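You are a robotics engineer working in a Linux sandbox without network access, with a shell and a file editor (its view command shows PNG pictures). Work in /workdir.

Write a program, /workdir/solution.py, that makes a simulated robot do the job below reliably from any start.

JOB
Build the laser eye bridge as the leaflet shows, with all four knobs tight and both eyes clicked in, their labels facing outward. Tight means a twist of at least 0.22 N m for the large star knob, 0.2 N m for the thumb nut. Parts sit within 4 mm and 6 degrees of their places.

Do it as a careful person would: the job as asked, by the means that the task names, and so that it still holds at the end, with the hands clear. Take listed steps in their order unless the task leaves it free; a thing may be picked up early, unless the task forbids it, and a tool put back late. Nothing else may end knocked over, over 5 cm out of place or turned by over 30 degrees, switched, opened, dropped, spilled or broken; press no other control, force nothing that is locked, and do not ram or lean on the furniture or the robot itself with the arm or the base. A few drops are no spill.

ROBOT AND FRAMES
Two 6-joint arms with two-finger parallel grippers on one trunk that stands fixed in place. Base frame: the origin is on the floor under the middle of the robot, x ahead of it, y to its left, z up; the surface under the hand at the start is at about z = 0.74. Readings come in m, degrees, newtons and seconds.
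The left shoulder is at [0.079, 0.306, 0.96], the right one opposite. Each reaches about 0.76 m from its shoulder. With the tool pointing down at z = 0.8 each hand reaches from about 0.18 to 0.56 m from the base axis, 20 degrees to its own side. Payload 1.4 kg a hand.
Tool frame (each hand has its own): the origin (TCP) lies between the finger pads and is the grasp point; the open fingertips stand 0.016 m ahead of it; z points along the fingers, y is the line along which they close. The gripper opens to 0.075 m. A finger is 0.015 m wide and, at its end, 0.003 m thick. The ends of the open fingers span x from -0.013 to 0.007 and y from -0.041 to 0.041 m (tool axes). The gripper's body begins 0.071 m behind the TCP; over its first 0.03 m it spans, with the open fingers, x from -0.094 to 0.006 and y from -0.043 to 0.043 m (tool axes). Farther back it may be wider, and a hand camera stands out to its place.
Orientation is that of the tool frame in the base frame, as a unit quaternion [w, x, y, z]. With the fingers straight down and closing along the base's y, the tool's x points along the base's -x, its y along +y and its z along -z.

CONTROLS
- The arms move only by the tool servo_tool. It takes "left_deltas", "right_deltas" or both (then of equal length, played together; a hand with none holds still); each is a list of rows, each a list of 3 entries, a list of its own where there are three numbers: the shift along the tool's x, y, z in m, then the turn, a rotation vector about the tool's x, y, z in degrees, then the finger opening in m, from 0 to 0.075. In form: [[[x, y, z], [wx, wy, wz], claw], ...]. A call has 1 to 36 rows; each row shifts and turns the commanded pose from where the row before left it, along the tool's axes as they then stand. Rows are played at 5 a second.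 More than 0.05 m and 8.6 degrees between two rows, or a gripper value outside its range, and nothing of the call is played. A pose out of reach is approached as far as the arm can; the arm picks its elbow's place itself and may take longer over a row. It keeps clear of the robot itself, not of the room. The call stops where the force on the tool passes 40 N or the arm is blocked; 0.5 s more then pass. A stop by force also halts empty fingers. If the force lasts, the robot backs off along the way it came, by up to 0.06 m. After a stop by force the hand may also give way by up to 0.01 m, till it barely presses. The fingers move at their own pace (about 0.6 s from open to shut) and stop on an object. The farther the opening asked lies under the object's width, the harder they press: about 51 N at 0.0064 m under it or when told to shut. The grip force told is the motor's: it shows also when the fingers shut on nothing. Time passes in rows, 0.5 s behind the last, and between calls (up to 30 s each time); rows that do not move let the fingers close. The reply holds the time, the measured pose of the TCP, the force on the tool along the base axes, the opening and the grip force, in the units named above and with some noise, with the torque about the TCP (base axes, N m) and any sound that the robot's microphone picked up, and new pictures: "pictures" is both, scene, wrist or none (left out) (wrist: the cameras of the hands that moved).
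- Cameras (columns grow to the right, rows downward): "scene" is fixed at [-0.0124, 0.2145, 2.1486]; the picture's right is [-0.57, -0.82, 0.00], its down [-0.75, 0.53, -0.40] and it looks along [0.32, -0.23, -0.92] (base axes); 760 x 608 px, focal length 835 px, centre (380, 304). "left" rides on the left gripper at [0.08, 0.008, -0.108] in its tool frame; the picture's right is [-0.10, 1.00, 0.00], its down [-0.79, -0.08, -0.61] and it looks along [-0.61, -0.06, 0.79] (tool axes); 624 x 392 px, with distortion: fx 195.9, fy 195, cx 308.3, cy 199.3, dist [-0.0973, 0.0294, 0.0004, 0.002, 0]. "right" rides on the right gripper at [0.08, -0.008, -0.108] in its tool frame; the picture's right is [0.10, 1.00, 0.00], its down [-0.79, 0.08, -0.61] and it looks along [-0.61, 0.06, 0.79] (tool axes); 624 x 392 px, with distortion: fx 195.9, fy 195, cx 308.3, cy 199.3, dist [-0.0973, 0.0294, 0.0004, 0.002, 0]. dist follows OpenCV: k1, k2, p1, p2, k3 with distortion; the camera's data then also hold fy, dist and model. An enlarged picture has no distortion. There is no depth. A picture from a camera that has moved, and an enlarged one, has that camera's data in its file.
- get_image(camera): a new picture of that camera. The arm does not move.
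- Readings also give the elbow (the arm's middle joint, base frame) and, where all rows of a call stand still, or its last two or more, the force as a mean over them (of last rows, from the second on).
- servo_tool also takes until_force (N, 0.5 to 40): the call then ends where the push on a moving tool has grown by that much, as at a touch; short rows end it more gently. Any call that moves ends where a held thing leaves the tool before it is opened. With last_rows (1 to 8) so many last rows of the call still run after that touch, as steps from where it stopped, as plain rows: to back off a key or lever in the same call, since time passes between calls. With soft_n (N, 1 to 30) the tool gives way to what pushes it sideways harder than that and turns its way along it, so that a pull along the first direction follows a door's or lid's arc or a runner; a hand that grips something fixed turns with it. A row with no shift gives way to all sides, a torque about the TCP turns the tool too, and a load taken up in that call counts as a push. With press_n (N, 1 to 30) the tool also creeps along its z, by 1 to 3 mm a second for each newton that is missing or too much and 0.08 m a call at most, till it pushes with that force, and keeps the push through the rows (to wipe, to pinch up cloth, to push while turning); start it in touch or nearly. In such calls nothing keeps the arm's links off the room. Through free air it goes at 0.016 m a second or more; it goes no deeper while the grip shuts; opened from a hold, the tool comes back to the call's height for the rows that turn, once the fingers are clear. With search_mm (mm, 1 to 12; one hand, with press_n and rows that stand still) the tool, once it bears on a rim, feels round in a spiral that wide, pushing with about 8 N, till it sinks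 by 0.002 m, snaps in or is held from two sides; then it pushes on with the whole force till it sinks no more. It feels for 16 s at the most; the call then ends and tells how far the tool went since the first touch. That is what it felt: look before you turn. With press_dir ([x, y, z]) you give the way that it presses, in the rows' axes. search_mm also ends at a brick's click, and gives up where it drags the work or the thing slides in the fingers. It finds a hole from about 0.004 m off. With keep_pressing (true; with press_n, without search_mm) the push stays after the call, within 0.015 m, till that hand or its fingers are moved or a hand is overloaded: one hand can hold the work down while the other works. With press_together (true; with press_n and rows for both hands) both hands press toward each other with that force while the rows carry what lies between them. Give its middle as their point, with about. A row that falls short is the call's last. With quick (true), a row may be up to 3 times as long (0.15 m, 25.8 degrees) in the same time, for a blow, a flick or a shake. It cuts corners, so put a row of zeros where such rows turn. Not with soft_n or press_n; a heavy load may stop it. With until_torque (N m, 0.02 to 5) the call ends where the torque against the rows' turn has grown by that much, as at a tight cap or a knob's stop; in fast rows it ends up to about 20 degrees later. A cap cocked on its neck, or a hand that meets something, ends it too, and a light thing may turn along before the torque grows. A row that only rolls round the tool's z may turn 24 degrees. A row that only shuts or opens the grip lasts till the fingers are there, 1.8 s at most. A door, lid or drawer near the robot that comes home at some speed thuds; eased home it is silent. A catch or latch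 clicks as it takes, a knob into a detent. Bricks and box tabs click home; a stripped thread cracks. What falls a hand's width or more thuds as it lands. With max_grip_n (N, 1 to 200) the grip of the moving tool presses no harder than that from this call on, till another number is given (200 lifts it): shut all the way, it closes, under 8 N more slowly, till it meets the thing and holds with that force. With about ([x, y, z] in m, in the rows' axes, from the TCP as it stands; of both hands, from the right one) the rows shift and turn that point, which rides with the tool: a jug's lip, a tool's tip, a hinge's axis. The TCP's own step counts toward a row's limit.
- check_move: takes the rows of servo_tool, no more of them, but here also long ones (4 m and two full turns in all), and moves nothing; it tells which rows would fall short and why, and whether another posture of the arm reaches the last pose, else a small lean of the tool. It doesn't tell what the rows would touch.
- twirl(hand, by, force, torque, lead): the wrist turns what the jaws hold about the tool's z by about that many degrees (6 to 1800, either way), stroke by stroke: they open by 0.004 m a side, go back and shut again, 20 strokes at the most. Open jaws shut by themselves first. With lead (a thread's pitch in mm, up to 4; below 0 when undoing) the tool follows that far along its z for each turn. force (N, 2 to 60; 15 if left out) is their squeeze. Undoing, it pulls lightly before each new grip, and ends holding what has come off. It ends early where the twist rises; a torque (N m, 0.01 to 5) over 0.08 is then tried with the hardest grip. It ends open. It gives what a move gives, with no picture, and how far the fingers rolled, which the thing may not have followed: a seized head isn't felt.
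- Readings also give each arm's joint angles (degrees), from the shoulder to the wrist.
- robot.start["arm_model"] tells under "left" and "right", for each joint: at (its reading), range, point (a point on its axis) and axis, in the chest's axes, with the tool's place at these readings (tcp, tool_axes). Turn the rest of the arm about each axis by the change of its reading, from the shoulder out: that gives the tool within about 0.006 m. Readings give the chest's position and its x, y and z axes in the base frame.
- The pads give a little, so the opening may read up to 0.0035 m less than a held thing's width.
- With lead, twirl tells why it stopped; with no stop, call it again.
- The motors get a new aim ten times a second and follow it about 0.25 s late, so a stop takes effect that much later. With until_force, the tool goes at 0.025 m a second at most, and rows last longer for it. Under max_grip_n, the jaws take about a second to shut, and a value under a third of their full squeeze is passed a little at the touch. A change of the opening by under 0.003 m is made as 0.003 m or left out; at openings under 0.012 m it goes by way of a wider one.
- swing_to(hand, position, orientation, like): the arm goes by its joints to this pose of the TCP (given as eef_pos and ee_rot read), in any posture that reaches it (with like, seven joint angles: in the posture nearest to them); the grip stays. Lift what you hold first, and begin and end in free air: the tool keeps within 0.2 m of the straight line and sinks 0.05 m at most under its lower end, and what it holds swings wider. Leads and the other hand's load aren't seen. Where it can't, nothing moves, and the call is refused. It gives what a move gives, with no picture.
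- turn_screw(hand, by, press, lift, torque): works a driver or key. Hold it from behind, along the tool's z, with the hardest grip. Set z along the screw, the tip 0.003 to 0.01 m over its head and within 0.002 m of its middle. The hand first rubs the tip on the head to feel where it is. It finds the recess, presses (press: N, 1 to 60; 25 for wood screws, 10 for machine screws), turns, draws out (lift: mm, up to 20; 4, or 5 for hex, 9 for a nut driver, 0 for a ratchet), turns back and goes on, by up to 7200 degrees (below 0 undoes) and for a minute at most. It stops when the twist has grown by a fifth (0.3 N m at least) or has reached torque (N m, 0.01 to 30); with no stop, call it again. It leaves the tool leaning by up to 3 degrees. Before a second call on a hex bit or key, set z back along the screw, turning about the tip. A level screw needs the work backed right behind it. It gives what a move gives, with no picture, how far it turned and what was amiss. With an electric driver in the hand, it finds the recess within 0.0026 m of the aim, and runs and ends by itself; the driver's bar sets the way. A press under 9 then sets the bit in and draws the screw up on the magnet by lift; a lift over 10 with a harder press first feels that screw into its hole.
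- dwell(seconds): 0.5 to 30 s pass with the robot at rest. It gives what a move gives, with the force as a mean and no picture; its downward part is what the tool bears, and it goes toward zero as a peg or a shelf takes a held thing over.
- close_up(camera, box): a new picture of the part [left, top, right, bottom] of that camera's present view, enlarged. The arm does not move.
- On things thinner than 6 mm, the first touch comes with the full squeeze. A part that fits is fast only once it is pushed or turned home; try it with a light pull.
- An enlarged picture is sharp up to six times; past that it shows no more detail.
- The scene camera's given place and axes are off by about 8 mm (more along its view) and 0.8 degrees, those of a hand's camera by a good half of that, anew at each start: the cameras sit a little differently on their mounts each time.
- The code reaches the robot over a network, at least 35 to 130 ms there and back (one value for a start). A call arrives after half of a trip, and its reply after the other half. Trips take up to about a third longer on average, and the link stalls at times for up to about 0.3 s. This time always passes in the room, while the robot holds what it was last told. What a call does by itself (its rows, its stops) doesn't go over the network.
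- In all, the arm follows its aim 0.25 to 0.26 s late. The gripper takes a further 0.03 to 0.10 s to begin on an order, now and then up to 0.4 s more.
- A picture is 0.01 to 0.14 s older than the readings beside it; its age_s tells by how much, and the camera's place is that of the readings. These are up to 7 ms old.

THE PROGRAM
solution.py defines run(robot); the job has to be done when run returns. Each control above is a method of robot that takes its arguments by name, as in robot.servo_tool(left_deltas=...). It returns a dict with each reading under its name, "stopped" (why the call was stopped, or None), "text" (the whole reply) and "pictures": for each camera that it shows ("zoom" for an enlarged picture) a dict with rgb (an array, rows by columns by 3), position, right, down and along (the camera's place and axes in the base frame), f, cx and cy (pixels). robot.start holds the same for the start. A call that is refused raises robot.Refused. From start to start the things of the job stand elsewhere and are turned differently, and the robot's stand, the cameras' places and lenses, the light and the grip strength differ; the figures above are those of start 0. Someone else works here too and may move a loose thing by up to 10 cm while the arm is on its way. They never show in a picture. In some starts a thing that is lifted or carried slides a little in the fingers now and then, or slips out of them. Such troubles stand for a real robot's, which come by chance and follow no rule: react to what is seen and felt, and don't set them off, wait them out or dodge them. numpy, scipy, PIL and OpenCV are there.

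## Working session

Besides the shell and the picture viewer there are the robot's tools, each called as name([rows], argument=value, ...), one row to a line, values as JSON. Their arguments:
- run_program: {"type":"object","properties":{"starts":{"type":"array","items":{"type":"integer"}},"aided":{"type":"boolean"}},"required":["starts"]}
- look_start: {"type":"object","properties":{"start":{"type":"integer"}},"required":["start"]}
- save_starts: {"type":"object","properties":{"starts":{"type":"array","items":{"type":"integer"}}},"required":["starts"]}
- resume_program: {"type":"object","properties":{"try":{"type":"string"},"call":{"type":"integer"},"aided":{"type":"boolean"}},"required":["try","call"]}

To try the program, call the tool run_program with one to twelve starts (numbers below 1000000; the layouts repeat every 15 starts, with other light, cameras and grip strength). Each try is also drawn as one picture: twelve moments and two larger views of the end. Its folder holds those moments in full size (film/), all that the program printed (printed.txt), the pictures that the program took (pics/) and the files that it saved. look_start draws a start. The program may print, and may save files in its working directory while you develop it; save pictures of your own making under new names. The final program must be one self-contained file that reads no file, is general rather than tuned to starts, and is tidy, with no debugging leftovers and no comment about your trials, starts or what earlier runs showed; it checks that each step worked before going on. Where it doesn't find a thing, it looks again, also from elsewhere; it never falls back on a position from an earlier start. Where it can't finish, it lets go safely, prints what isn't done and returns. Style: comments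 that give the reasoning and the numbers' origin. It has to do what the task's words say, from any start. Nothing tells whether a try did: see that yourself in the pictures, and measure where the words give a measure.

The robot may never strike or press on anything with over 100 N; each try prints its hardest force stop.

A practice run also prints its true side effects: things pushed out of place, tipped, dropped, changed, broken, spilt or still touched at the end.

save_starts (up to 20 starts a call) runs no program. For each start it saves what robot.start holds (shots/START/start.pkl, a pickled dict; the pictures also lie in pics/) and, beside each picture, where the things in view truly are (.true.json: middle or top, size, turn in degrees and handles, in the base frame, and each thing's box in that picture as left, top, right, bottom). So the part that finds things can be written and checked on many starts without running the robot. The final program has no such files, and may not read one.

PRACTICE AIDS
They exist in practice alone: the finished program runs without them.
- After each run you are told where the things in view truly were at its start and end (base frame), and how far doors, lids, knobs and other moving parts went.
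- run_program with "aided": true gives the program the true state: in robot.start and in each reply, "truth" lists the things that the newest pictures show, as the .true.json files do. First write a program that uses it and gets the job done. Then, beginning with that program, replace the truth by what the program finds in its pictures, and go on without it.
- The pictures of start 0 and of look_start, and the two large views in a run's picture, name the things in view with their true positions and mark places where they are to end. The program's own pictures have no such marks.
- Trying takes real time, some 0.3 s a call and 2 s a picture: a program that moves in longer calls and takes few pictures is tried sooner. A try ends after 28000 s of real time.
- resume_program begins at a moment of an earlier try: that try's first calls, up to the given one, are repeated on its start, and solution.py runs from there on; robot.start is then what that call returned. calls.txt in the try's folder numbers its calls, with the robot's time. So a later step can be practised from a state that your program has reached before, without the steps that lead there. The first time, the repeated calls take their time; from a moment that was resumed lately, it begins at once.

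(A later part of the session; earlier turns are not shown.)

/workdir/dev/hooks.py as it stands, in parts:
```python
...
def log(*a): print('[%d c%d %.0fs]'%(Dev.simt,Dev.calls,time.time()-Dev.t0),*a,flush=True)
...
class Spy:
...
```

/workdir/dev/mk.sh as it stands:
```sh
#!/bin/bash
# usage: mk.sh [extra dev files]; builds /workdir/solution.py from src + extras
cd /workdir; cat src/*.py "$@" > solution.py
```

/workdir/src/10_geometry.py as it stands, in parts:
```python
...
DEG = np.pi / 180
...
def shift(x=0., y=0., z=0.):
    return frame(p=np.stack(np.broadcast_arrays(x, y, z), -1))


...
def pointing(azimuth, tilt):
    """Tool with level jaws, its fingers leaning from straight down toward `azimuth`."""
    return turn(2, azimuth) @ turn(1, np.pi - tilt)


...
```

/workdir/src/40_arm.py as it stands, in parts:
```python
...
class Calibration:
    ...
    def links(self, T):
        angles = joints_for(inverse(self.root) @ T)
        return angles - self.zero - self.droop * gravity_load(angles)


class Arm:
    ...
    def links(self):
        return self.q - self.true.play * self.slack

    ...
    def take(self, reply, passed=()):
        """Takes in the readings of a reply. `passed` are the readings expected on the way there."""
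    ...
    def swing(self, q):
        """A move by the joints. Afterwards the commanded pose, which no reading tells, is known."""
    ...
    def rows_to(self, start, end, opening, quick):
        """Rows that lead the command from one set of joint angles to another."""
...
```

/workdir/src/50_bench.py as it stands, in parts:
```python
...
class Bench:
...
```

```bash
cd /workdir; cat > dev/r3.py <<'E'
def run(robot):
    b=Bench(Spy(robot));a=b.arms[0];rng=np.random.default_rng(0)
    a.swing(a.true.links(shift(.49,.2,.93)@pointing(-13*DEG,25*DEG)))
    def send(cmds):
        rows=[]
        for c in cmds: rows+=a.rows_to(a.sent,c,.075,False);a.sent=c
        a.take(robot.servo_tool(left_deltas=rows))
    q0=a.q.copy();band=np.array([.25,.8,.55,.4,.45,.6])*DEG
    for js in([3],[4],[0],[0,3],[1],[2],[1,2,3],[0,1,2,3,4,5]):
        for prof in([1,0],[1,.4,0],[1,.6,.3,.1,0]):
            send([q0+1.2*band,q0-1.2*band,q0+band,q0-band,q0+.7*band,q0-.5*band,q0]);E=[];O=[]
            m=np.zeros(6);m[js]=1;back=m*np.array([1,-1,-1,-1,1,1])*(2*band+.8*DEG)
            for i in range(6):
                fin=q0+m*(rng.uniform(-.3,.3,6)*DEG)-np.sign(back)*.7*band;qb=a.q.copy()
                send([fin+back]+[fin+back*s for s in prof]);E.append((fin-a.q)*-np.sign(back)/DEG);O.append(((a.q-qb)*(1-m))/DEG)
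            E=np.array(E)[:,js];log(np.array(js)+1,len(prof),'lead',E.mean(0),'sd',E.std(0,ddof=1),'others',np.abs(O).max(0))
E
dev/mk.sh dev/hooks.py dev/r3.py
```

```text
(no output)
```

run_program(starts=[0,7])

```text
start 0: the program ran to its end; ended at 254 s after 169 calls; force stops 0; side effects: none; picture: runs/009_start0/film.png
truly, at the start (base frame, m): cross bar middle [0.665, -0.28, 0.754], turned -100.0 degrees; bridge post middle [0.63, 0.22, 0.823], turned -90.0 degrees; height spacer middle [0.45, 0.337, 0.749], turned -55.0 degrees; sensor hanger middle [0.31, -0.345, 0.769], turned -74.0 degrees; bridge post middle [0.63, 0.16, 0.823], turned -90.0 degrees; height spacer middle [0.31, 0.256, 0.749], turned -21.0 degrees; sensor hanger middle [0.319, -0.466, 0.769], turned -38.0 degrees; reflector strip middle [0.45, -0.437, 0.748], turned -104.0 degrees; large star knob middle [0.672, 0.023, 0.753], turned 63.0 degrees; thumb nut middle [0.553, 0.244, 0.753], turned -95.0 degrees; laser eye middle [0.558, -0.557, 0.748], turned -10.0 degrees; large star knob middle [0.461, 0.251, 0.753], turned 108.0 degrees; thumb nut middle [0.309, 0.096, 0.753], turned -121.0 degrees; laser eye middle [0.414, -0.272, 0.748], turned -101.0 degrees
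truly, at the end (base frame, m): cross bar middle [0.665, -0.28, 0.754], turned -100.0 degrees; bridge post middle [0.63, 0.22, 0.823], turned -90.0 degrees; height spacer middle [0.45, 0.337, 0.749], turned -55.0 degrees; sensor hanger middle [0.31, -0.345, 0.769], turned -74.0 degrees; bridge post middle [0.63, 0.16, 0.823], turned -90.0 degrees; height spacer middle [0.31, 0.256, 0.749], turned -21.0 degrees; sensor hanger middle [0.319, -0.466, 0.769], turned -38.0 degrees; reflector strip middle [0.45, -0.437, 0.748], turned -104.0 degrees; large star knob middle [0.672, 0.023, 0.753], turned 63.0 degrees; thumb nut middle [0.553, 0.244, 0.753], turned -95.0 degrees; laser eye middle [0.558, -0.557, 0.748], turned -10.0 degrees; large star knob middle [0.461, 0.251, 0.753], turned 108.0 degrees; thumb nut middle [0.309, 0.096, 0.753], turned -121.0 degrees; laser eye middle [0.414, -0.272, 0.748], turned -101.0 degrees; leaflet middle [0.827, -0.016, 0.873], turned -94.0 degrees
[1 c1 5s] [4] 2 lead [0.33] sd [0.21] others [0.2  0.05 0.37 0.   0.22 0.09]
[1 c1 12s] [4] 3 lead [0.36] sd [0.17] others [0.15 0.03 0.09 0.   0.12 0.08]
[1 c1 19s] [4] 5 lead [0.37] sd [0.15] others [0.12 0.05 0.06 0.   0.24 0.06]
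[1 c1 24s] [5] 2 lead [0.25] sd [0.17] others [0.09 0.04 0.19 0.13 0.   0.09]
[1 c1 30s] [5] 3 lead [0.22] sd [0.14] others [0.18 0.03 0.04 0.21 0.   0.07]
[1 c1 37s] [5] 5 lead [0.38] sd [0.19] others [0.13 0.04 0.16 0.37 0.   0.26]
[1 c1 42s] [1] 2 lead [0.31] sd [0.07] others [0.   0.06 0.04 0.04 0.09 0.07]
[1 c1 48s] [1] 3 lead [0.41] sd [0.08] others [0.   0.02 0.2  0.11 0.19 0.22]
[1 c1 54s] [1] 5 lead [0.33] sd [0.05] others [0.   0.04 0.14 0.05 0.06 0.05]
[1 c1 59s] [1 4] 2 lead [0.55 0.51] sd [0.1  0.18] others [0.   0.07 0.24 0.   0.09 0.1 ]
[1 c1 65s] [1 4] 3 lead [0.4  0.46] sd [0.09 0.12] others [0.   0.02 0.19 0.   0.08 0.03]
[1 c1 72s] [1 4] 5 lead [0.41 0.56] sd [0.09 0.2 ] others [0.   0.09 0.1  0.   0.21 0.23]
[1 c1 78s] [2] 2 lead [0.86] sd [0.13] others [0.18 0.   0.13 0.2  0.15 0.11]
[1 c1 83s] [2] 3 lead [0.75] sd [0.18] others [0.18 0.   0.46 0.21 0.16 0.21]
[1 c1 90s] [2] 5 lead [0.7] sd [0.1] others [0.12 0.   0.2  0.33 0.08 0.1 ]
[1 c1 95s] [3] 2 lead [0.62] sd [0.21] others [0.17 0.03 0.   0.41 0.08 0.04]
[1 c1 101s] [3] 3 lead [0.59] sd [0.18] others [0.17 0.04 0.   0.26 0.28 0.03]
[1 c1 108s] [3] 5 lead [0.47] sd [0.18] others [0.06 0.06 0.   0.39 0.13 0.07]
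[1 c1 113s] [2 3 4] 2 lead [0.72 0.64 0.38] sd [0.17 0.33 0.23] others [0.14 0.   0.   0.   0.11 0.03]
[1 c1 120s] [2 3 4] 3 lead [0.64 0.49 0.41] sd [0.12 0.22 0.14] others [0.22 0.   0.   0.   0.2  0.06]
[1 c1 126s] [2 3 4] 5 lead [0.34 0.41 0.2 ] sd [0.15 0.19 0.13] others [0.17 0.   0.   0.   0.12 0.06]
[1 c1 131s] [1 2 3 4 5 6] 2 lead [0.55 0.54 0.87 0.34 0.19 0.41] sd [0.07 0.13 0.34 0.24 0.1  0.09] others [0. 0. 0. 0. 0. 0.]
[1 c1 137s] [1 2 3 4 5 6] 3 lead [0.46 0.55 0.52 0.44 0.26 0.38] sd [0.11 0.23 0.26 0.17 0.13 0.14] others [0. 0. 0. 0. 0. 0.]
[1 c1 143s] [1 2 3 4 5 6] 5 lead [0.41 0.46 0.43 0.43 0.24 0.32] sd [0.09 0.12 0.21 0.17 0.18 0.1 ] others [0. 0. 0. 0. 0. 0.]

start 7: the program ran to its end; ended at 252 s after 169 calls; force stops 0; side effects: none; picture: runs/009_start7/film.png
truly, at the start (base frame, m): cross bar middle [0.626, -0.08, 0.754], turned 75.0 degrees; bridge post middle [0.63, 0.27, 0.823], turned -90.0 degrees; height spacer middle [0.552, 0.299, 0.749], turned -128.0 degrees; sensor hanger middle [0.442, -0.122, 0.769], turned -86.0 degrees; bridge post middle [0.63, 0.21, 0.823], turned -90.0 degrees; height spacer middle [0.343, 0.282, 0.749], turned -56.0 degrees; sensor hanger middle [0.602, -0.322, 0.769], turned -30.0 degrees; reflector strip middle [0.338, -0.34, 0.748], turned 55.0 degrees; large star knob middle [0.419, 0.047, 0.753], turned 86.0 degrees; thumb nut middle [0.627, 0.343, 0.753], turned -20.0 degrees; laser eye middle [0.371, -0.228, 0.748], turned 122.0 degrees; large star knob middle [0.421, 0.218, 0.753], turned 2.0 degrees; thumb nut middle [0.476, 0.34, 0.753], turned 88.0 degrees; laser eye middle [0.534, -0.424, 0.748], turned 47.0 degrees
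truly, at the end (base frame, m): cross bar middle [0.626, -0.08, 0.754], turned 75.0 degrees; bridge post middle [0.63, 0.27, 0.823], turned -90.0 degrees; height spacer middle [0.552, 0.299, 0.749], turned -128.0 degrees; sensor hanger middle [0.442, -0.122, 0.769], turned -86.0 degrees; bridge post middle [0.63, 0.21, 0.823], turned -90.0 degrees; height spacer middle [0.343, 0.282, 0.749], turned -56.0 degrees; sensor hanger middle [0.602, -0.322, 0.769], turned -30.0 degrees; reflector strip middle [0.338, -0.34, 0.748], turned 55.0 degrees; large star knob middle [0.419, 0.047, 0.753], turned 86.0 degrees; thumb nut middle [0.627, 0.343, 0.753], turned -20.0 degrees; laser eye middle [0.371, -0.228, 0.748], turned 122.0 degrees; large star knob middle [0.421, 0.218, 0.753], turned 2.0 degrees; thumb nut middle [0.476, 0.34, 0.753], turned 88.0 degrees; laser eye middle [0.534, -0.424, 0.748], turned 47.0 degrees; leaflet middle [0.826, 0.023, 0.873], turned -83.0 degrees
[1 c1 6s] [4] 2 lead [0.32] sd [0.22] others [0.18 0.06 0.4  0.   0.12 0.06]
[1 c1 12s] [4] 3 lead [0.33] sd [0.24] others [0.16 0.08 0.25 0.   0.11 0.08]
[1 c1 19s] [4] 5 lead [0.2] sd [0.25] others [0.09 0.07 0.19 0.   0.1  0.02]
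[1 c1 24s] [5] 2 lead [0.22] sd [0.07] others [0.15 0.04 0.14 0.44 0.   0.06]
[1 c1 30s] [5] 3 lead [0.31] sd [0.09] others [0.16 0.06 0.05 0.16 0.   0.17]
[1 c1 37s] [5] 5 lead [0.44] sd [0.11] others [0.07 0.02 0.19 0.61 0.   0.13]
[1 c1 41s] [1] 2 lead [0.33] sd [0.08] others [0.   0.05 0.06 0.16 0.22 0.18]
[1 c1 47s] [1] 3 lead [0.18] sd [0.06] others [0.   0.02 0.3  0.54 0.21 0.19]
[1 c1 54s] [1] 5 lead [0.23] sd [0.1] others [0.   0.04 0.15 0.61 0.03 0.09]
[1 c1 60s] [1 4] 2 lead [0.3  0.28] sd [0.07 0.23] others [0.   0.06 0.18 0.   0.18 0.08]
[1 c1 66s] [1 4] 3 lead [0.25 0.3 ] sd [0.06 0.19] others [0.   0.04 0.2  0.   0.1  0.3 ]
[1 c1 74s] [1 4] 5 lead [0.23 0.01] sd [0.06 0.26] others [0.   0.07 0.4  0.   0.07 0.13]
[1 c1 79s] [2] 2 lead [0.95] sd [0.11] others [0.16 0.   0.21 0.43 0.1  0.06]
[1 c1 85s] [2] 3 lead [0.75] sd [0.08] others [0.19 0.   0.77 0.33 0.13 0.07]
[1 c1 92s] [2] 5 lead [0.67] sd [0.11] others [0.17 0.   0.25 0.16 0.13 0.14]
[1 c1 97s] [3] 2 lead [0.2] sd [0.33] others [0.15 0.06 0.   0.38 0.12 0.02]
[1 c1 103s] [3] 3 lead [0.03] sd [0.25] others [0.08 0.1  0.   0.47 0.02 0.03]
[1 c1 110s] [3] 5 lead [0.05] sd [0.24] others [0.08 0.04 0.   0.4  0.08 0.03]
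[1 c1 116s] [2 3 4] 2 lead [0.59 0.56 0.31] sd [0.25 0.33 0.22] others [0.23 0.   0.   0.   0.18 0.03]
[1 c1 122s] [2 3 4] 3 lead [0.75 0.18 0.49] sd [0.1  0.29 0.13] others [0.14 0.   0.   0.   0.1  0.05]
[1 c1 129s] [2 3 4] 5 lead [0.42 0.11 0.36] sd [0.12 0.28 0.15] others [0.08 0.   0.   0.   0.13 0.04]
[1 c1 134s] [1 2 3 4 5 6] 2 lead [0.22 0.75 0.25 0.44 0.08 0.09] sd [0.11 0.26 0.48 0.22 0.2  0.16] others [0. 0. 0. 0. 0. 0.]
[1 c1 140s] [1 2 3 4 5 6] 3 lead [0.32 0.68 0.28 0.44 0.35 0.17] sd [0.04 0.08 0.18 0.09 0.18 0.22] others [0. 0. 0. 0. 0. 0.]
[1 c1 146s] [1 2 3 4 5 6] 5 lead [ 0.23  0.48 -0.01  0.38  0.25  0.17] sd [0.1  0.16 0.13 0.23 0.08 0.13] others [0. 0. 0. 0. 0. 0.]
```

```bash
cd /workdir/runs; cat 009_start0/printed.txt 009_start7/printed.txt | cut -d']' -f2-
```

```text
 [4] 2 lead [0.33] sd [0.21] others [0.2  0.05 0.37 0.   0.22 0.09]
 [4] 3 lead [0.36] sd [0.17] others [0.15 0.03 0.09 0.   0.12 0.08]
 [4] 5 lead [0.37] sd [0.15] others [0.12 0.05 0.06 0.   0.24 0.06]
 [5] 2 lead [0.25] sd [0.17] others [0.09 0.04 0.19 0.13 0.   0.09]
 [5] 3 lead [0.22] sd [0.14] others [0.18 0.03 0.04 0.21 0.   0.07]
 [5] 5 lead [0.38] sd [0.19] others [0.13 0.04 0.16 0.37 0.   0.26]
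 [1] 2 lead [0.31] sd [0.07] others [0.   0.06 0.04 0.04 0.09 0.07]
 [1] 3 lead [0.41] sd [0.08] others [0.   0.02 0.2  0.11 0.19 0.22]
 [1] 5 lead [0.33] sd [0.05] others [0.   0.04 0.14 0.05 0.06 0.05]
 [1 4] 2 lead [0.55 0.51] sd [0.1  0.18] others [0.   0.07 0.24 0.   0.09 0.1 ]
 [1 4] 3 lead [0.4  0.46] sd [0.09 0.12] others [0.   0.02 0.19 0.   0.08 0.03]
 [1 4] 5 lead [0.41 0.56] sd [0.09 0.2 ] others [0.   0.09 0.1  0.   0.21 0.23]
 [2] 2 lead [0.86] sd [0.13] others [0.18 0.   0.13 0.2  0.15 0.11]
 [2] 3 lead [0.75] sd [0.18] others [0.18 0.   0.46 0.21 0.16 0.21]
 [2] 5 lead [0.7] sd [0.1] others [0.12 0.   0.2  0.33 0.08 0.1 ]
 [3] 2 lead [0.62] sd [0.21] others [0.17 0.03 0.   0.41 0.08 0.04]
 [3] 3 lead [0.59] sd [0.18] others [0.17 0.04 0.   0.26 0.28 0.03]
 [3] 5 lead [0.47] sd [0.18] others [0.06 0.06 0.   0.39 0.13 0.07]
 [2 3 4] 2 lead [0.72 0.64 0.38] sd [0.17 0.33 0.23] others [0.14 0.   0.   0.   0.11 0.03]
 [2 3 4] 3 lead [0.64 0.49 0.41] sd [0.12 0.22 0.14] others [0.22 0.   0.   0.   0.2  0.06]
 [2 3 4] 5 lead [0.34 0.41 0.2 ] sd [0.15 0.19 0.13] others [0.17 0.   0.   0.   0.12 0.06]
 [1 2 3 4 5 6] 2 lead [0.55 0.54 0.87 0.34 0.19 0.41] sd [0.07 0.13 0.34 0.24 0.1  0.09] others [0. 0. 0. 0. 0. 0.]
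 [1 2 3 4 5 6] 3 lead [0.46 0.55 0.52 0.44 0.26 0.38] sd [0.11 0.23 0.26 0.17 0.13 0.14] others [0. 0. 0. 0. 0. 0.]
 [1 2 3 4 5 6] 5 lead [0.41 0.46 0.43 0.43 0.24 0.32] sd [0.09 0.12 0.21 0.17 0.18 0.1 ] others [0. 0. 0. 0. 0. 0.]
 [4] 2 lead [0.32] sd [0.22] others [0.18 0.06 0.4  0.   0.12 0.06]
 [4] 3 lead [0.33] sd [0.24] others [0.16 0.08 0.25 0.   0.11 0.08]
 [4] 5 lead [0.2] sd [0.25] others [0.09 0.07 0.19 0.   0.1  0.02]
 [5] 2 lead [0.22] sd [0.07] others [0.15 0.04 0.14 0.44 0.   0.06]
 [5] 3 lead [0.31] sd [0.09] others [0.16 0.06 0.05 0.16 0.   0.17]
 [5] 5 lead [0.44] sd [0.11] others [0.07 0.02 0.19 0.61 0.   0.13]
 [1] 2 lead [0.33] sd [0.08] others [0.   0.05 0.06 0.16 0.22 0.18]
 [1] 3 lead [0.18] sd [0.06] others [0.   0.02 0.3  0.54 0.21 0.19]
 [1] 5 lead [0.23] sd [0.1] others [0.   0.04 0.15 0.61 0.03 0.09]
 [1 4] 2 lead [0.3  0.28] sd [0.07 0.23] others [0.   0.06 0.18 0.   0.18 0.08]
 [1 4] 3 lead [0.25 0.3 ] sd [0.06 0.19] others [0.   0.04 0.2  0.   0.1  0.3 ]
 [1 4] 5 lead [0.23 0.01] sd [0.06 0.26] others [0.   0.07 0.4  0.   0.07 0.13]
 [2] 2 lead [0.95] sd [0.11] others [0.16 0.   0.21 0.43 0.1  0.06]
 [2] 3 lead [0.75] sd [0.08] others [0.19 0.   0.77 0.33 0.13 0.07]
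 [2] 5 lead [0.67] sd [0.11] others [0.17 0.   0.25 0.16 0.13 0.14]
 [3] 2 lead [0.2] sd [0.33] others [0.15 0.06 0.   0.38 0.12 0.02]
 [3] 3 lead [0.03] sd [0.25] others [0.08 0.1  0.   0.47 0.02 0.03]
 [3] 5 lead [0.05] sd [0.24] others [0.08 0.04 0.   0.4  0.08 0.03]
 [2 3 4] 2 lead [0.59 0.56 0.31] sd [0.25 0.33 0.22] others [0.23 0.   0.   0.   0.18 0.03]
 [2 3 4] 3 lead [0.75 0.18 0.49] sd [0.1  0.29 0.13] others [0.14 0.   0.   0.   0.1  0.05]
 [2 3 4] 5 lead [0.42 0.11 0.36] sd [0.12 0.28 0.15] others [0.08 0.   0.   0.   0.13 0.04]
 [1 2 3 4 5 6] 2 lead [0.22 0.75 0.25 0.44 0.08 0.09] sd [0.11 0.26 0.48 0.22 0.2  0.16] others [0. 0. 0. 0. 0. 0.]
 [1 2 3 4 5 6] 3 lead [0.32 0.68 0.28 0.44 0.35 0.17] sd [0.04 0.08 0.18 0.09 0.18 0.22] others [0. 0. 0. 0. 0. 0.]
 [1 2 3 4 5 6] 5 lead [ 0.23  0.48 -0.01  0.38  0.25  0.17] sd [0.1  0.16 0.13 0.23 0.08 0.13] others [0. 0. 0. 0. 0. 0.]
```

```bash
cd /workdir; ls; ls src dev; wc -l src/*
```

```text
dev
leaf.png
pics
runs
shots
solution.py
src
start0
v.png
v0.png
v1.png
v2.png
dev:
L.py
S.py
cal_0.pkl
cal_10.pkl
cal_8.pkl
exp0.py
exp1.py
exp2.py
hooks.py
kin.py
m1.pkl
m1.py
m10.py
m11.py
m12.py
m13.py
m14.py
m2.pkl
m2.py
m3.py
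m4.py
m5.py
m6.py
m7.py
m8.pkl
m8.py
m9.pkl
m9.py
mk.sh
r1.py
r2.py
r3.py
t1.py
t2.py
t3.py
t4.py
t5.py
u.py
vis.py
xlib.py

src:
10_geometry.py
20_vision.py
30_things.py
40_arm.py
45_blobs.py
50_bench.py
55_survey.py
57_calibrate.py
  174 src/10_geometry.py
  305 src/20_vision.py
  280 src/30_things.py
  234 src/40_arm.py
   53 src/45_blobs.py
  142 src/50_bench.py
  148 src/55_survey.py
  130 src/57_calibrate.py
 1466 total
```

```bash
cd /workdir; cat src/00* src/10* src/20* 2>/dev/null
```

```text
"""Builds the laser eye bridge that the leaflet shows.

The arms are soft and read their own pose a few degrees wrong, while the parts fit within a
millimetre. So the program works by sight:

1. Each hand looks at its own fingers and at the screwed-down base from several sides. That gives
   the errors of its joints and of its camera's mount.
2. The loose parts are found by colour and measured by laying their outlines on enlarged pictures.
3. For each step of the leaflet a planner picks arm and grasp. Where no single grasp reaches from the
   part to its place, the part is set down on the way and taken anew.
4. Above its place the held part and the place are measured in the same picture, lined up, and
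   joined. Each step is checked before the next begins.

Lengths are in metres and angles in radians, except where a table says millimetres or degrees.
"""
import itertools
from collections import namedtuple

import cv2
import numpy as np
from scipy.optimize import least_squares
from scipy.spatial import ConvexHull
from scipy.spatial.transform import Rotation

MM = 1e-3
DEG = np.pi / 180
TABLE = 0.74                    # the table's top, from the task
UP = np.array([0., 0., 1.])


class Mishap(Exception):
    """Something did not go as planned; the step can be tried again."""


class GiveUp(Exception):
    """The job cannot be finished."""


# ----------------------------------------------------------------------------------------------
# Poses: 4 x 4 matrices, or stacks of them
# ----------------------------------------------------------------------------------------------

def turn(axis, angle):
    """Pose that turns by `angle` about coordinate axis 0, 1 or 2."""
    i, j = (axis + 1) % 3, (axis + 2) % 3
    T = np.zeros(np.shape(angle) + (4, 4))
    T[..., axis, axis] = T[..., 3, 3] = 1
    T[..., i, i] = T[..., j, j] = np.cos(angle)
    T[..., j, i] = np.sin(angle)
    T[..., i, j] = -T[..., j, i]
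    return T


def frame(R=np.eye(3), p=(0., 0., 0.)):
    T = np.zeros(np.broadcast_shapes(np.shape(R)[:-2], np.shape(p)[:-1]) + (4, 4))
    T[..., :3, :3], T[..., :3, 3], T[..., 3, 3] = R, p, 1
    return T


def shift(x=0., y=0., z=0.):
    return frame(p=np.stack(np.broadcast_arrays(x, y, z), -1))


def inverse(T):
    R = np.swapaxes(T[..., :3, :3], -1, -2)
    return frame(R, -(R @ T[..., :3, 3:])[..., 0])


def pose_of(x):
    """Pose from a shift and a rotation vector."""
    return frame(Rotation.from_rotvec(x[..., 3:]).as_matrix(), x[..., :3])


def vector_of(T):
    return np.concatenate([T[..., :3, 3], Rotation.from_matrix(T[..., :3, :3]).as_rotvec()], -1)


def place(T, points):
    return np.asarray(points) @ T[:3, :3].T + T[:3, 3]


def about(point, T):
    """The motion T, carried out about `point` instead of the origin."""
    return frame(p=point) @ T @ frame(p=-np.asarray(point))


def unit(v):
    v = np.asarray(v, float)
    return v / (np.linalg.norm(v, axis=-1, keepdims=True) + 1e-12)


def length(v):
    return np.linalg.norm(v, axis=-1)


def spread(mm, degrees):
    """Six standard deviations of a pose, from one or three numbers each."""
    return np.r_[np.broadcast_to(mm, 3) * MM, np.broadcast_to(degrees, 3) * DEG]


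def pointing(azimuth, tilt):
    """Tool with level jaws, its fingers leaning from straight down toward `azimuth`."""
    return turn(2, azimuth) @ turn(1, np.pi - tilt)


# ----------------------------------------------------------------------------------------------
# The arm's chain. Lengths and joint ranges are those of robot.start["arm_model"].
# ----------------------------------------------------------------------------------------------

SHOULDER_OUT, UPPER_ARM, FOREARM, ELBOW_OUT, WRIST = 0.02, 0.264, 0.245, 0.06, 0.074
WRIST_TO_TCP = np.array([0.044, 0., 0.1663])
ELBOW_STRAIGHT = np.arctan2(ELBOW_OUT, FOREARM)
# Some degrees inside the true ranges, since the command has to lead the joint against friction.
# The elbow stays bent by 12 degrees, which costs 3 mm of reach and keeps it off its singularity.
JOINT_LOW = np.array([-110, -60, 12 + ELBOW_STRAIGHT / DEG, -84, -84, -114]) * DEG
JOINT_HIGH = np.array([110, 114, 170, 84, 84, 114]) * DEG


def chain(q):
    """Elbow, forearm's end, wrist frame and tool frame, seen from the shoulder."""
    a, b, c = q[..., 1], q[..., 1] + q[..., 2], q[..., 1] + q[..., 2] + q[..., 3]
    out = np.stack([np.cos(q[..., 0]), np.sin(q[..., 0]), 0 * a], -1)

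    def step(r, z):
        return out * r[..., None] + UP * z[..., None]

    elbow = step(SHOULDER_OUT + UPPER_ARM * np.sin(a), UPPER_ARM * np.cos(a))
    end = elbow + step(FOREARM * np.sin(b) - ELBOW_OUT * np.cos(b), FOREARM * np.cos(b) + ELBOW_OUT * np.sin(b))
    wrist = frame(p=end + step(WRIST * np.sin(c), WRIST * np.cos(c))) @ turn(2, q[..., 0]) @ turn(1, c)
    return elbow, end, wrist, wrist @ turn(0, q[..., 4]) @ turn(2, q[..., 5]) @ frame(p=WRIST_TO_TCP)


def joints_for(T):
    """Inverse of `chain`, elbow up. Out of reach, the elbow comes out straight."""
    R = T[..., :3, :3]
    w = T[..., :3, 3] - R @ WRIST_TO_TCP
    heading = np.arctan2(w[..., 1], w[..., 0])
    M = turn(2, -heading)[..., :3, :3] @ R
    pitch = np.arctan2(M[..., 0, 2], M[..., 2, 2]) % (2 * np.pi)
    r = np.hypot(w[..., 0], w[..., 1]) - SHOULDER_OUT - WRIST * np.sin(pitch)
    z = w[..., 2] - WRIST * np.cos(pitch)
    a, b = UPPER_ARM, np.hypot(FOREARM, ELBOW_OUT)
    bend = np.arccos(np.clip((r * r + z * z - a * a - b * b) / (2 * a * b), -1, 1))
    lift = np.arctan2(r, z) - np.arctan2(b * np.sin(bend), a + b * np.cos(bend))
    elbow = bend + ELBOW_STRAIGHT
    return np.stack([heading, lift, elbow, pitch - lift - elbow, -np.arcsin(np.clip(M[..., 1, 2], -1, 1)),
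                     np.arctan2(M[..., 1, 0], M[..., 1, 1])], -1)


def room(q):
    """How far the tightest joint is from its limit; negative beyond it."""
    return np.minimum(q - JOINT_LOW, JOINT_HIGH - q).min(-1)


def gravity_load(q):
    """Rough share of the arm's weight that bends each joint, about 1 at full stretch."""
    a, b, c = q[..., 1], q[..., 1] + q[..., 2], q[..., 1] + q[..., 2] + q[..., 3]
    hand = np.sin(c) * np.cos(q[..., 4])
    elbow = 0.12 * hand + 0.5 * np.sin(b - ELBOW_STRAIGHT)
    return np.stack([0 * a, elbow + 0.8 * np.sin(a), elbow, hand, np.sin(q[..., 4]) * np.cos(c), 0 * a], -1)


def jacobian(pose, q):
    """Change of the shift and the turn of pose(q), in the outer axes, with each joint."""
    T = pose(q + 1e-6 * np.vstack([np.zeros(6), np.eye(6)]))
    turns = Rotation.from_matrix(T[1:, :3, :3] @ T[0, :3, :3].T).as_rotvec()
    return np.hstack([T[1:, :3, 3] - T[0, :3, 3], turns]).T / 1e-6


def difference(goal, T):
    """Shift and turn, in the outer axes, that bring T to goal."""
    return np.r_[goal[:3, 3] - T[:3, 3], Rotation.from_matrix(goal[:3, :3] @ T[:3, :3].T).as_rotvec()]


# ----------------------------------------------------------------------------------------------
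# Vision: known outlines are laid on pictures
# ----------------------------------------------------------------------------------------------

def given_pose(picture):
    axes = np.array([picture["right"], picture["down"], picture["along"]]).T
    return frame(Rotation.from_matrix(axes).as_matrix(), picture["position"])


class View:
    """A picture with its camera's pose. `mask` marks what the robot itself covers."""

    def __init__(self, picture, camera, T):
        self.camera, self.T = camera, T
        self.image = picture["rgb"].astype(np.float32)
        self.size = np.array(self.image.shape[1::-1])
        self.focal = np.array([picture["f"], picture.get("fy", picture["f"])])
        self.centre = np.array([picture["cx"], picture["cy"]]) - 0.5     # pixels count from their middles
        self.dist = np.array(picture["dist"], float) if picture.get("dist") is not None else None
        self.mask = np.zeros(self.image.shape[:2], np.uint8)
        self.grains = {}

    def project(self, points):
        """Pixels and depths of points."""
        v = (np.asarray(points) - self.T[:3, 3]) @ self.T[:3, :3]
        x = np.clip(v[..., :2] / np.maximum(v[..., 2:], MM), -20, 20)
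        if self.dist is not None:
            k1, k2, p1, p2 = self.dist[:4]
            a, b = x[..., 0], x[..., 1]
            r = a * a + b * b
            gain = 1 + k1 * np.minimum(r, 6) + k2 * np.minimum(r, 6) ** 2
            x = np.stack([a * gain + 2 * p1 * a * b + p2 * (r + 2 * a * a),
                          b * gain + p1 * (r + 2 * b * b) + 2 * p2 * a * b], -1)
        return x * self.focal + self.centre, v[..., 2]

    def rays(self, pixels):
        """Directions of sight, scaled to a depth of 1."""
        x = (np.asarray(pixels, float) - self.centre) / self.focal
        if self.dist is not None:
            x = cv2.undistortPointsIter(x.reshape(-1, 1, 2), np.eye(3), self.dist, None, None,
                                        (3, 20, 1e-6)).reshape(x.shape)
        return np.concatenate([x, np.ones_like(x[..., :1])], -1) @ self.T[:3, :3].T

    def at_height(self, pixels, z):
        d = self.rays(pixels)
        return self.T[:3, 3] + d * ((z - self.T[2, 3]) / np.minimum(d[..., 2:], -1e-3))

    def pixels(self, point, size):
        """How many pixels a length spans near a point."""
        return self.focal[0] * size / max(self.project(point)[1], 0.02)

    def sample(self, pixels, image=None):
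        grid = np.asarray(pixels, np.float32)
        out = cv2.remap(self.image if image is None else image, grid.reshape(len(grid), -1, 2), None,
                        cv2.INTER_LINEAR, borderMode=cv2.BORDER_REPLICATE)
        return out.reshape(grid.shape[:-1] + out.shape[2:])

    def shows(self, points):
        """Which points lie in the picture and off the mask."""
        pixels, depth = self.project(points)
        ok = (depth > 0.01) & ((pixels > 3) & (pixels < self.size - 4)).all(-1)
        u, v = pixels[ok].round().astype(int).T
        ok[ok] = self.mask[v, u] == 0
        return ok

    def paint(self, mask, shape, T, grow=0.):
        """Marks in `mask` what the shape covers, and `grow` metres around it."""
        for corners in shape.hulls:
            corners = place(T, corners)
            pixels, depth = self.project(corners)
            if (depth > 0.005).sum() > 2:
                hull = cv2.convexHull(np.clip(pixels[depth > 0.005], -4000, 4000).round().astype(np.int32))
                cv2.fillConvexPoly(mask, hull, 255)
                cv2.polylines(mask, [hull], True, 255, 2 + int(min(2 * self.pixels(corners.mean(0), grow), 200)))

    def paint_balls(self, mask, centres, radii):
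        pixels, depth = self.project(centres)
        for p, d, r in zip(pixels, depth, radii):
            if d > 2 * r and np.abs(p).max() < 4000:
                cv2.circle(mask, (int(p[0]), int(p[1])), int(1.2 * self.focal[0] * r / d) + 2, 255, -1)

    def grain(self, step):
        """Edge directions as doubled angles, of even strength, at every step-th pixel."""
        if step not in self.grains:
            image = cv2.GaussianBlur(self.image, (0, 0), 0.7 * step)
            gx, gy = cv2.Sobel(image, -1, 1, 0) / 8, cv2.Sobel(image, -1, 0, 1) / 8
            power = (gx * gx + gy * gy).sum(2) + (6 / step) ** 2           # weaker slopes are noise
            g = np.dstack([(gx * gx - gy * gy).sum(2), 2 * (gx * gy).sum(2)]) / power[..., None]
            g[self.mask > 0] = 0
            self.grains[step] = cv2.GaussianBlur(g, (0, 0), 0.6 * step)[::step, ::step]
        return self.grains[step]


def rectangle(a, b, z, x=0., y=0.):
    return np.array([[x + i * a / 2, y + j * b / 2, z] for i, j in ((1, -1), (1, 1), (-1, 1), (-1, -1))], float)


def circle(diameter, z, x=0., y=0., lobes=0., n=48):
    """With `lobes`, six waves of that depth are cut into the rim."""
    t = np.arange(n) * 2 * np.pi / n
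    r = diameter / 2 - lobes * (1 - np.cos(6 * t)) / 2
    return np.c_[x + r * np.cos(t), y + r * np.sin(t), np.full(n, z)]


DARK = (-1, -1, -1)


class Shape:
    """The edges that a thing shows and the convex pieces that hide them; built in millimetres.

    An edge has the normals of its two faces, a weight as a silhouette, a weight as a crease, and
    perhaps a tint: the way in which the colour changes on entering the thing.
    """

    def __init__(self):
        self.table = np.zeros((0, 20))
        self.planes, self.hulls = [], []

    def edges(self, a, b, n1, n2, crease=1., tint=(0, 0, 0), weight=1., inward=None):
        inward = -(n1 + n2) if inward is None else inward
        columns = [a * MM, b * MM, n1, n2, unit(inward), unit(tint), np.reshape(crease, (-1, 1)), weight]
        self.table = np.vstack([self.table, np.hstack([c * np.ones((len(a), 1)) for c in columns])])
        return self

    def solid(self, corners):
        hull = ConvexHull(np.asarray(corners) * MM)
        self.planes.append(np.unique(hull.equations.round(6), axis=0))
        self.hulls.append(hull.points[hull.vertices])
        return self

    def loft(self, rings, crease=1., skip=(), solid=True, **look):
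        """A body through rings that run counterclockwise, stacked along their normal."""
        V = np.array(rings, float)
        W = np.roll(V, -1, 1)
        sides = unit(np.cross(W[1:] - V[:-1], V[1:] - W[:-1]))
        n = V.shape[1]
        up = unit(np.cross(V[0, n // 4] - V[0, 0], V[0, n // 2] - V[0, 0])) * np.ones((n, 1))
        faces = [-up, *sides, up]

        def add(a, b, n1, n2):
            self.edges(a, b, n1, n2, crease * ((n1 * n2).sum(1) < 0.6), **look)

        for k in range(len(V)):
            if k not in skip:
                add(V[k], W[k], faces[k], faces[k + 1])
            if k and length(V[k, 0] - V[k - 1, 0]) > 1.5:
                add(V[k - 1], V[k], np.roll(faces[k], 1, 0), faces[k])
        return self.solid(V[:, ::max(1, n // 12)].reshape(-1, 3)) if solid else self

    def block(self, width, y0, y1, z0, z1, x=0., **look):
        return self.loft([rectangle(width, y1 - y0, z, x, (y0 + y1) / 2) for z in (z0, z1)], **look)

    def mark(self, ring, normal=UP, **look):
        """A closed line on a flat face."""
        normal, ahead = np.array(normal, float), np.roll(ring, -1, 0)
        return self.edges(ring, ahead, normal, normal, inward=np.cross(normal, ahead - ring), **look)

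    def add(self, other, T):
        R, table = T[:3, :3], other.table.copy()
        table[:, :15] = (table[:, :15].reshape(-1, 5, 3) @ R.T).reshape(-1, 15)
        table[:, :6] += np.tile(T[:3, 3], 2)
        self.table = np.vstack([self.table, table])
        self.planes += [H @ inverse(T) for H in other.planes]
        self.hulls += [place(T, corners) for corners in other.hulls]
        return self

    def hides(self, points, eye, slack=0.25 * MM):
        """Which lines of sight go deeper than `slack` through one of the pieces."""
        hidden = np.zeros(len(points), bool)
        for H in self.planes:
            a, b = points @ H[:, :3].T + H[:, 3] + slack, H[:, :3] @ eye + H[:, 3] + slack
            near = np.flatnonzero(~((a > 0) & (b > 0)).any(1))
            if len(near):
                a = a[near]
                t = a / (a - b + 1e-15)
                hidden[near] |= np.where(a > 0, t, 0).max(1) < np.where(b > 0, t, 1).min(1)
        return hidden


Outline = namedtuple("Outline", "points pixels normals tint weight")
Fit = namedtuple("Fit", "T quality support covariance")


def outline(shape, T, view, others=(), step=4.):
    """Points every `step` pixels along the edges that the view should show. Normals point inward."""
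    E = shape.table
    eye = place(inverse(T), view.T[:3, 3])
    sight = eye - (E[:, 0:3] + E[:, 3:6]) / 2
    front1, front2 = (E[:, 6:9] * sight).sum(1) > 0, (E[:, 9:12] * sight).sum(1) > 0
    rim = (front1 != front2) | (front1 & (E[:, 6:9] == E[:, 9:12]).all(1))
    keep = rim | (front1 & front2 & (E[:, 18] > 0))
    E, rim = E[keep], rim[keep]
    ends, depth = view.project(place(T, E[:, :6].reshape(-1, 2, 3)))
    count = np.where((depth > 0.01).all(1), np.minimum(length(ends[:, 0] - ends[:, 1]) / step, 250), 0)
    first = np.r_[0, np.cumsum(count)]
    t = np.arange(0.5, first[-1])
    k = np.searchsorted(first, t, "right") - 1
    points = E[k, :3] + (E[k, 3:6] - E[k, :3]) * ((t - first[k]) / count[k])[:, None]
    ok = view.shows(place(T, points))
    ok[ok] = ~shape.hides(points[ok], eye)
    for other, pose in others:
        back = inverse(pose)
        ok[ok] = ~other.hides(place(back @ T, points[ok]), place(back, view.T[:3, 3]), -0.3 * MM)
    points, E, rim = points[ok], E[k[ok]], rim[k[ok]]
    pixels, ahead, inside = view.project(place(T, [points, points + 1e-4 * unit(E[:, 3:6] - E[:, :3]),
                                                   points + 1e-4 * E[:, 12:15]]))[0]
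    normals = unit(ahead - pixels)[:, ::-1] * [-1, 1]
    normals *= np.where((normals * (inside - pixels)).sum(1) < 0, -1, 1)[:, None]
    return Outline(points, pixels, normals, E[:, 15:18] * rim[:, None], E[:, 19] * np.where(rim, 1, E[:, 18]))


def nearest_edges(view, line, reach):
    """For each point of an outline: the way along its normal to the likeliest edge, and its clarity."""
    s = np.arange(-np.ceil(reach) - 2, np.ceil(reach) + 2.01, 0.5)
    across, along = line.normals[:, None, None], line.normals[:, None, None, ::-1] * [1, -1]
    profile = view.sample(line.pixels[:, None, None] + s[:, None, None] * across
                          + np.array([-1.5, 0, 1.5])[:, None] * along).mean(2)
    slope = (profile[:, 4:] + profile[:, 3:-1] - profile[:, 1:-3] - profile[:, :-4]) / 2
    rise = np.where(line.tint.any(1)[:, None], np.maximum((slope * line.tint[:, None]).sum(2), 0), length(slope))
    s, middle = s[3:-3], rise[:, 1:-1]
    peak = (middle >= rise[:, :-2]) & (middle > rise[:, 2:])
    j = np.argmax(peak * np.sqrt(middle) * np.exp(-0.5 * (s / (0.8 * reach)) ** 2), 1)
    i = np.arange(len(j))
    a, b, c = rise[i, j], rise[i, j + 1], rise[i, j + 2]
    offset = s[j] + 0.25 * np.clip((a - c) / np.minimum(a - 2 * b + c, -1e-6), -1, 1)
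    return offset, np.clip((b - 5) / 20, 0, 1) * peak[i, j]          # the cameras' grain is under 5 levels


def fit(shape, expected, views, sigma, reach=(6, 4, 3, 2, 1.5), others=(), axes=None, start=None):
    """Moves a shape till its edges lie on the pictures' edges.

    It may stray from `expected` by about `sigma`, counted in `axes` (a frame in the world; if left
    out, level axes at its origin). Quality is the share of the outline that was found within a pixel.
    """
    axes = frame(p=expected[:3, 3]) if axes is None else axes
    inner = inverse(axes) @ expected
    x = np.zeros(6) if start is None else vector_of(inverse(axes) @ start @ inverse(inner))
    prior = np.diag(sigma ** -2.)
    for span in reach:
        poses = axes @ pose_of(x + 1e-5 * np.vstack([np.zeros(6), np.eye(6)])) @ inner
        rows = []
        for view in views:
            line = outline(shape, poses[0], view, others)
            if len(line.points) > 2:
                moved = view.project(line.points @ np.swapaxes(poses[1:, :3, :3], 1, 2) + poses[1:, None, :3, 3])[0]
                slopes = ((moved - line.pixels) * line.normals).sum(2).T / 1e-5
                rows.append(np.c_[(slopes, *nearest_edges(view, line, span), line.weight)])
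        if not rows:
            return Fit(poses[0], 0., 0, np.diag(sigma ** 2))
        rows = np.vstack(rows)
        J, (offset, clarity, weight), step = rows[:, :6], rows[:, 6:].T, np.zeros(6)
        for scale in span / np.arange(1, 5):
            w = clarity * weight / (1 + ((offset - J @ step) / max(scale, 0.35)) ** 2) ** 2 / max(1, span / 2) ** 2
            H = J.T @ (J * w[:, None]) + prior
            step = np.linalg.solve(H, J.T @ (w * offset) - prior @ x)
        x = x + step
    found = (np.abs(offset - J @ step) < 1) & (clarity > 0)
    return Fit(axes @ pose_of(x) @ inner, (found * weight).sum() / weight.sum(), int(found.sum()), np.linalg.inv(H))


def seek(shape, poses, view, radius, others=(), level=True, step=2):
    """Slides the outline of each pose over the picture by up to `radius` metres; the best come first.

    With `level` the thing keeps its height, otherwise its distance from the camera.
    """
    middle = np.vstack(shape.hulls or [shape.table[:, :3]]).mean(0)
    r = int(min(view.pixels(place(poses[0], middle), radius), 260) / step) + 1
    grain = np.moveaxis(cv2.copyMakeBorder(view.grain(step), r, r + 1, r, r + 1, cv2.BORDER_CONSTANT), 2, 0).copy()
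    found = []
    for T in poses:
        line = outline(shape, T, view, others, 2. * step)
        if len(line.points) < 8:
            continue
        some = slice(None, None, 1 + len(line.points) // 150)
        nx, ny = line.normals[some].T
        wanted = (np.c_[nx * nx - ny * ny, 2 * nx * ny] * line.weight[some, None]).tolist()
        score = np.zeros((2 * r + 1, 2 * r + 1), np.float32)
        for (u, v), (a, b) in zip(np.round(line.pixels[some] / step).astype(int), wanted):
            window = grain[:, v:v + 2 * r + 1, u:u + 2 * r + 1]
            score += a * window[0] + b * window[1]
        v, u = np.unravel_index(score.argmax(), score.shape)
        point = place(T, line.points.mean(0))
        pixel, depth = view.project(point)
        pixel = pixel + step * np.array([u - r, v - r])
        there = view.at_height(pixel, point[2]) if level else view.T[:3, 3] + view.rays(pixel) * depth
        found.append((score.max() / line.weight[some].sum(), frame(p=there - point) @ T))
    return [T for _, T in sorted(found, key=lambda f: -f[0])]


def locate(shape, poses, views, radius, sigma, others=(), level=True, tries=3):
    """Best fit near any of the poses."""
    size = views[0].pixels(poses[0][:3, 3], np.ptp(shape.table[:, :3], axis=0).max())
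    step = int(np.clip(size / 70, 1, 3))
    fits = [fit(shape, T, views, sigma, (3 * step, 2 * step + 1, 3, 2, 1.5), others)
            for T in seek(shape, poses, views[0], radius, others, level, step)[:tries]]
    return max(fits, key=lambda f: f.quality, default=Fit(poses[0], 0., 0, np.diag(sigma ** 2)))


def steady_fit(shape, expected, views, sigma, **options):
    """A fit from a good guess, tried with a short and a long reach, as either may catch a wrong edge."""
    fits = [fit(shape, expected, views, sigma, reach, **options)
            for reach in ((4, 3, 2, 1.5, 1.5), (14, 9, 6, 4, 3, 2, 1.5))]
    return max(fits, key=lambda f: f.quality)
```

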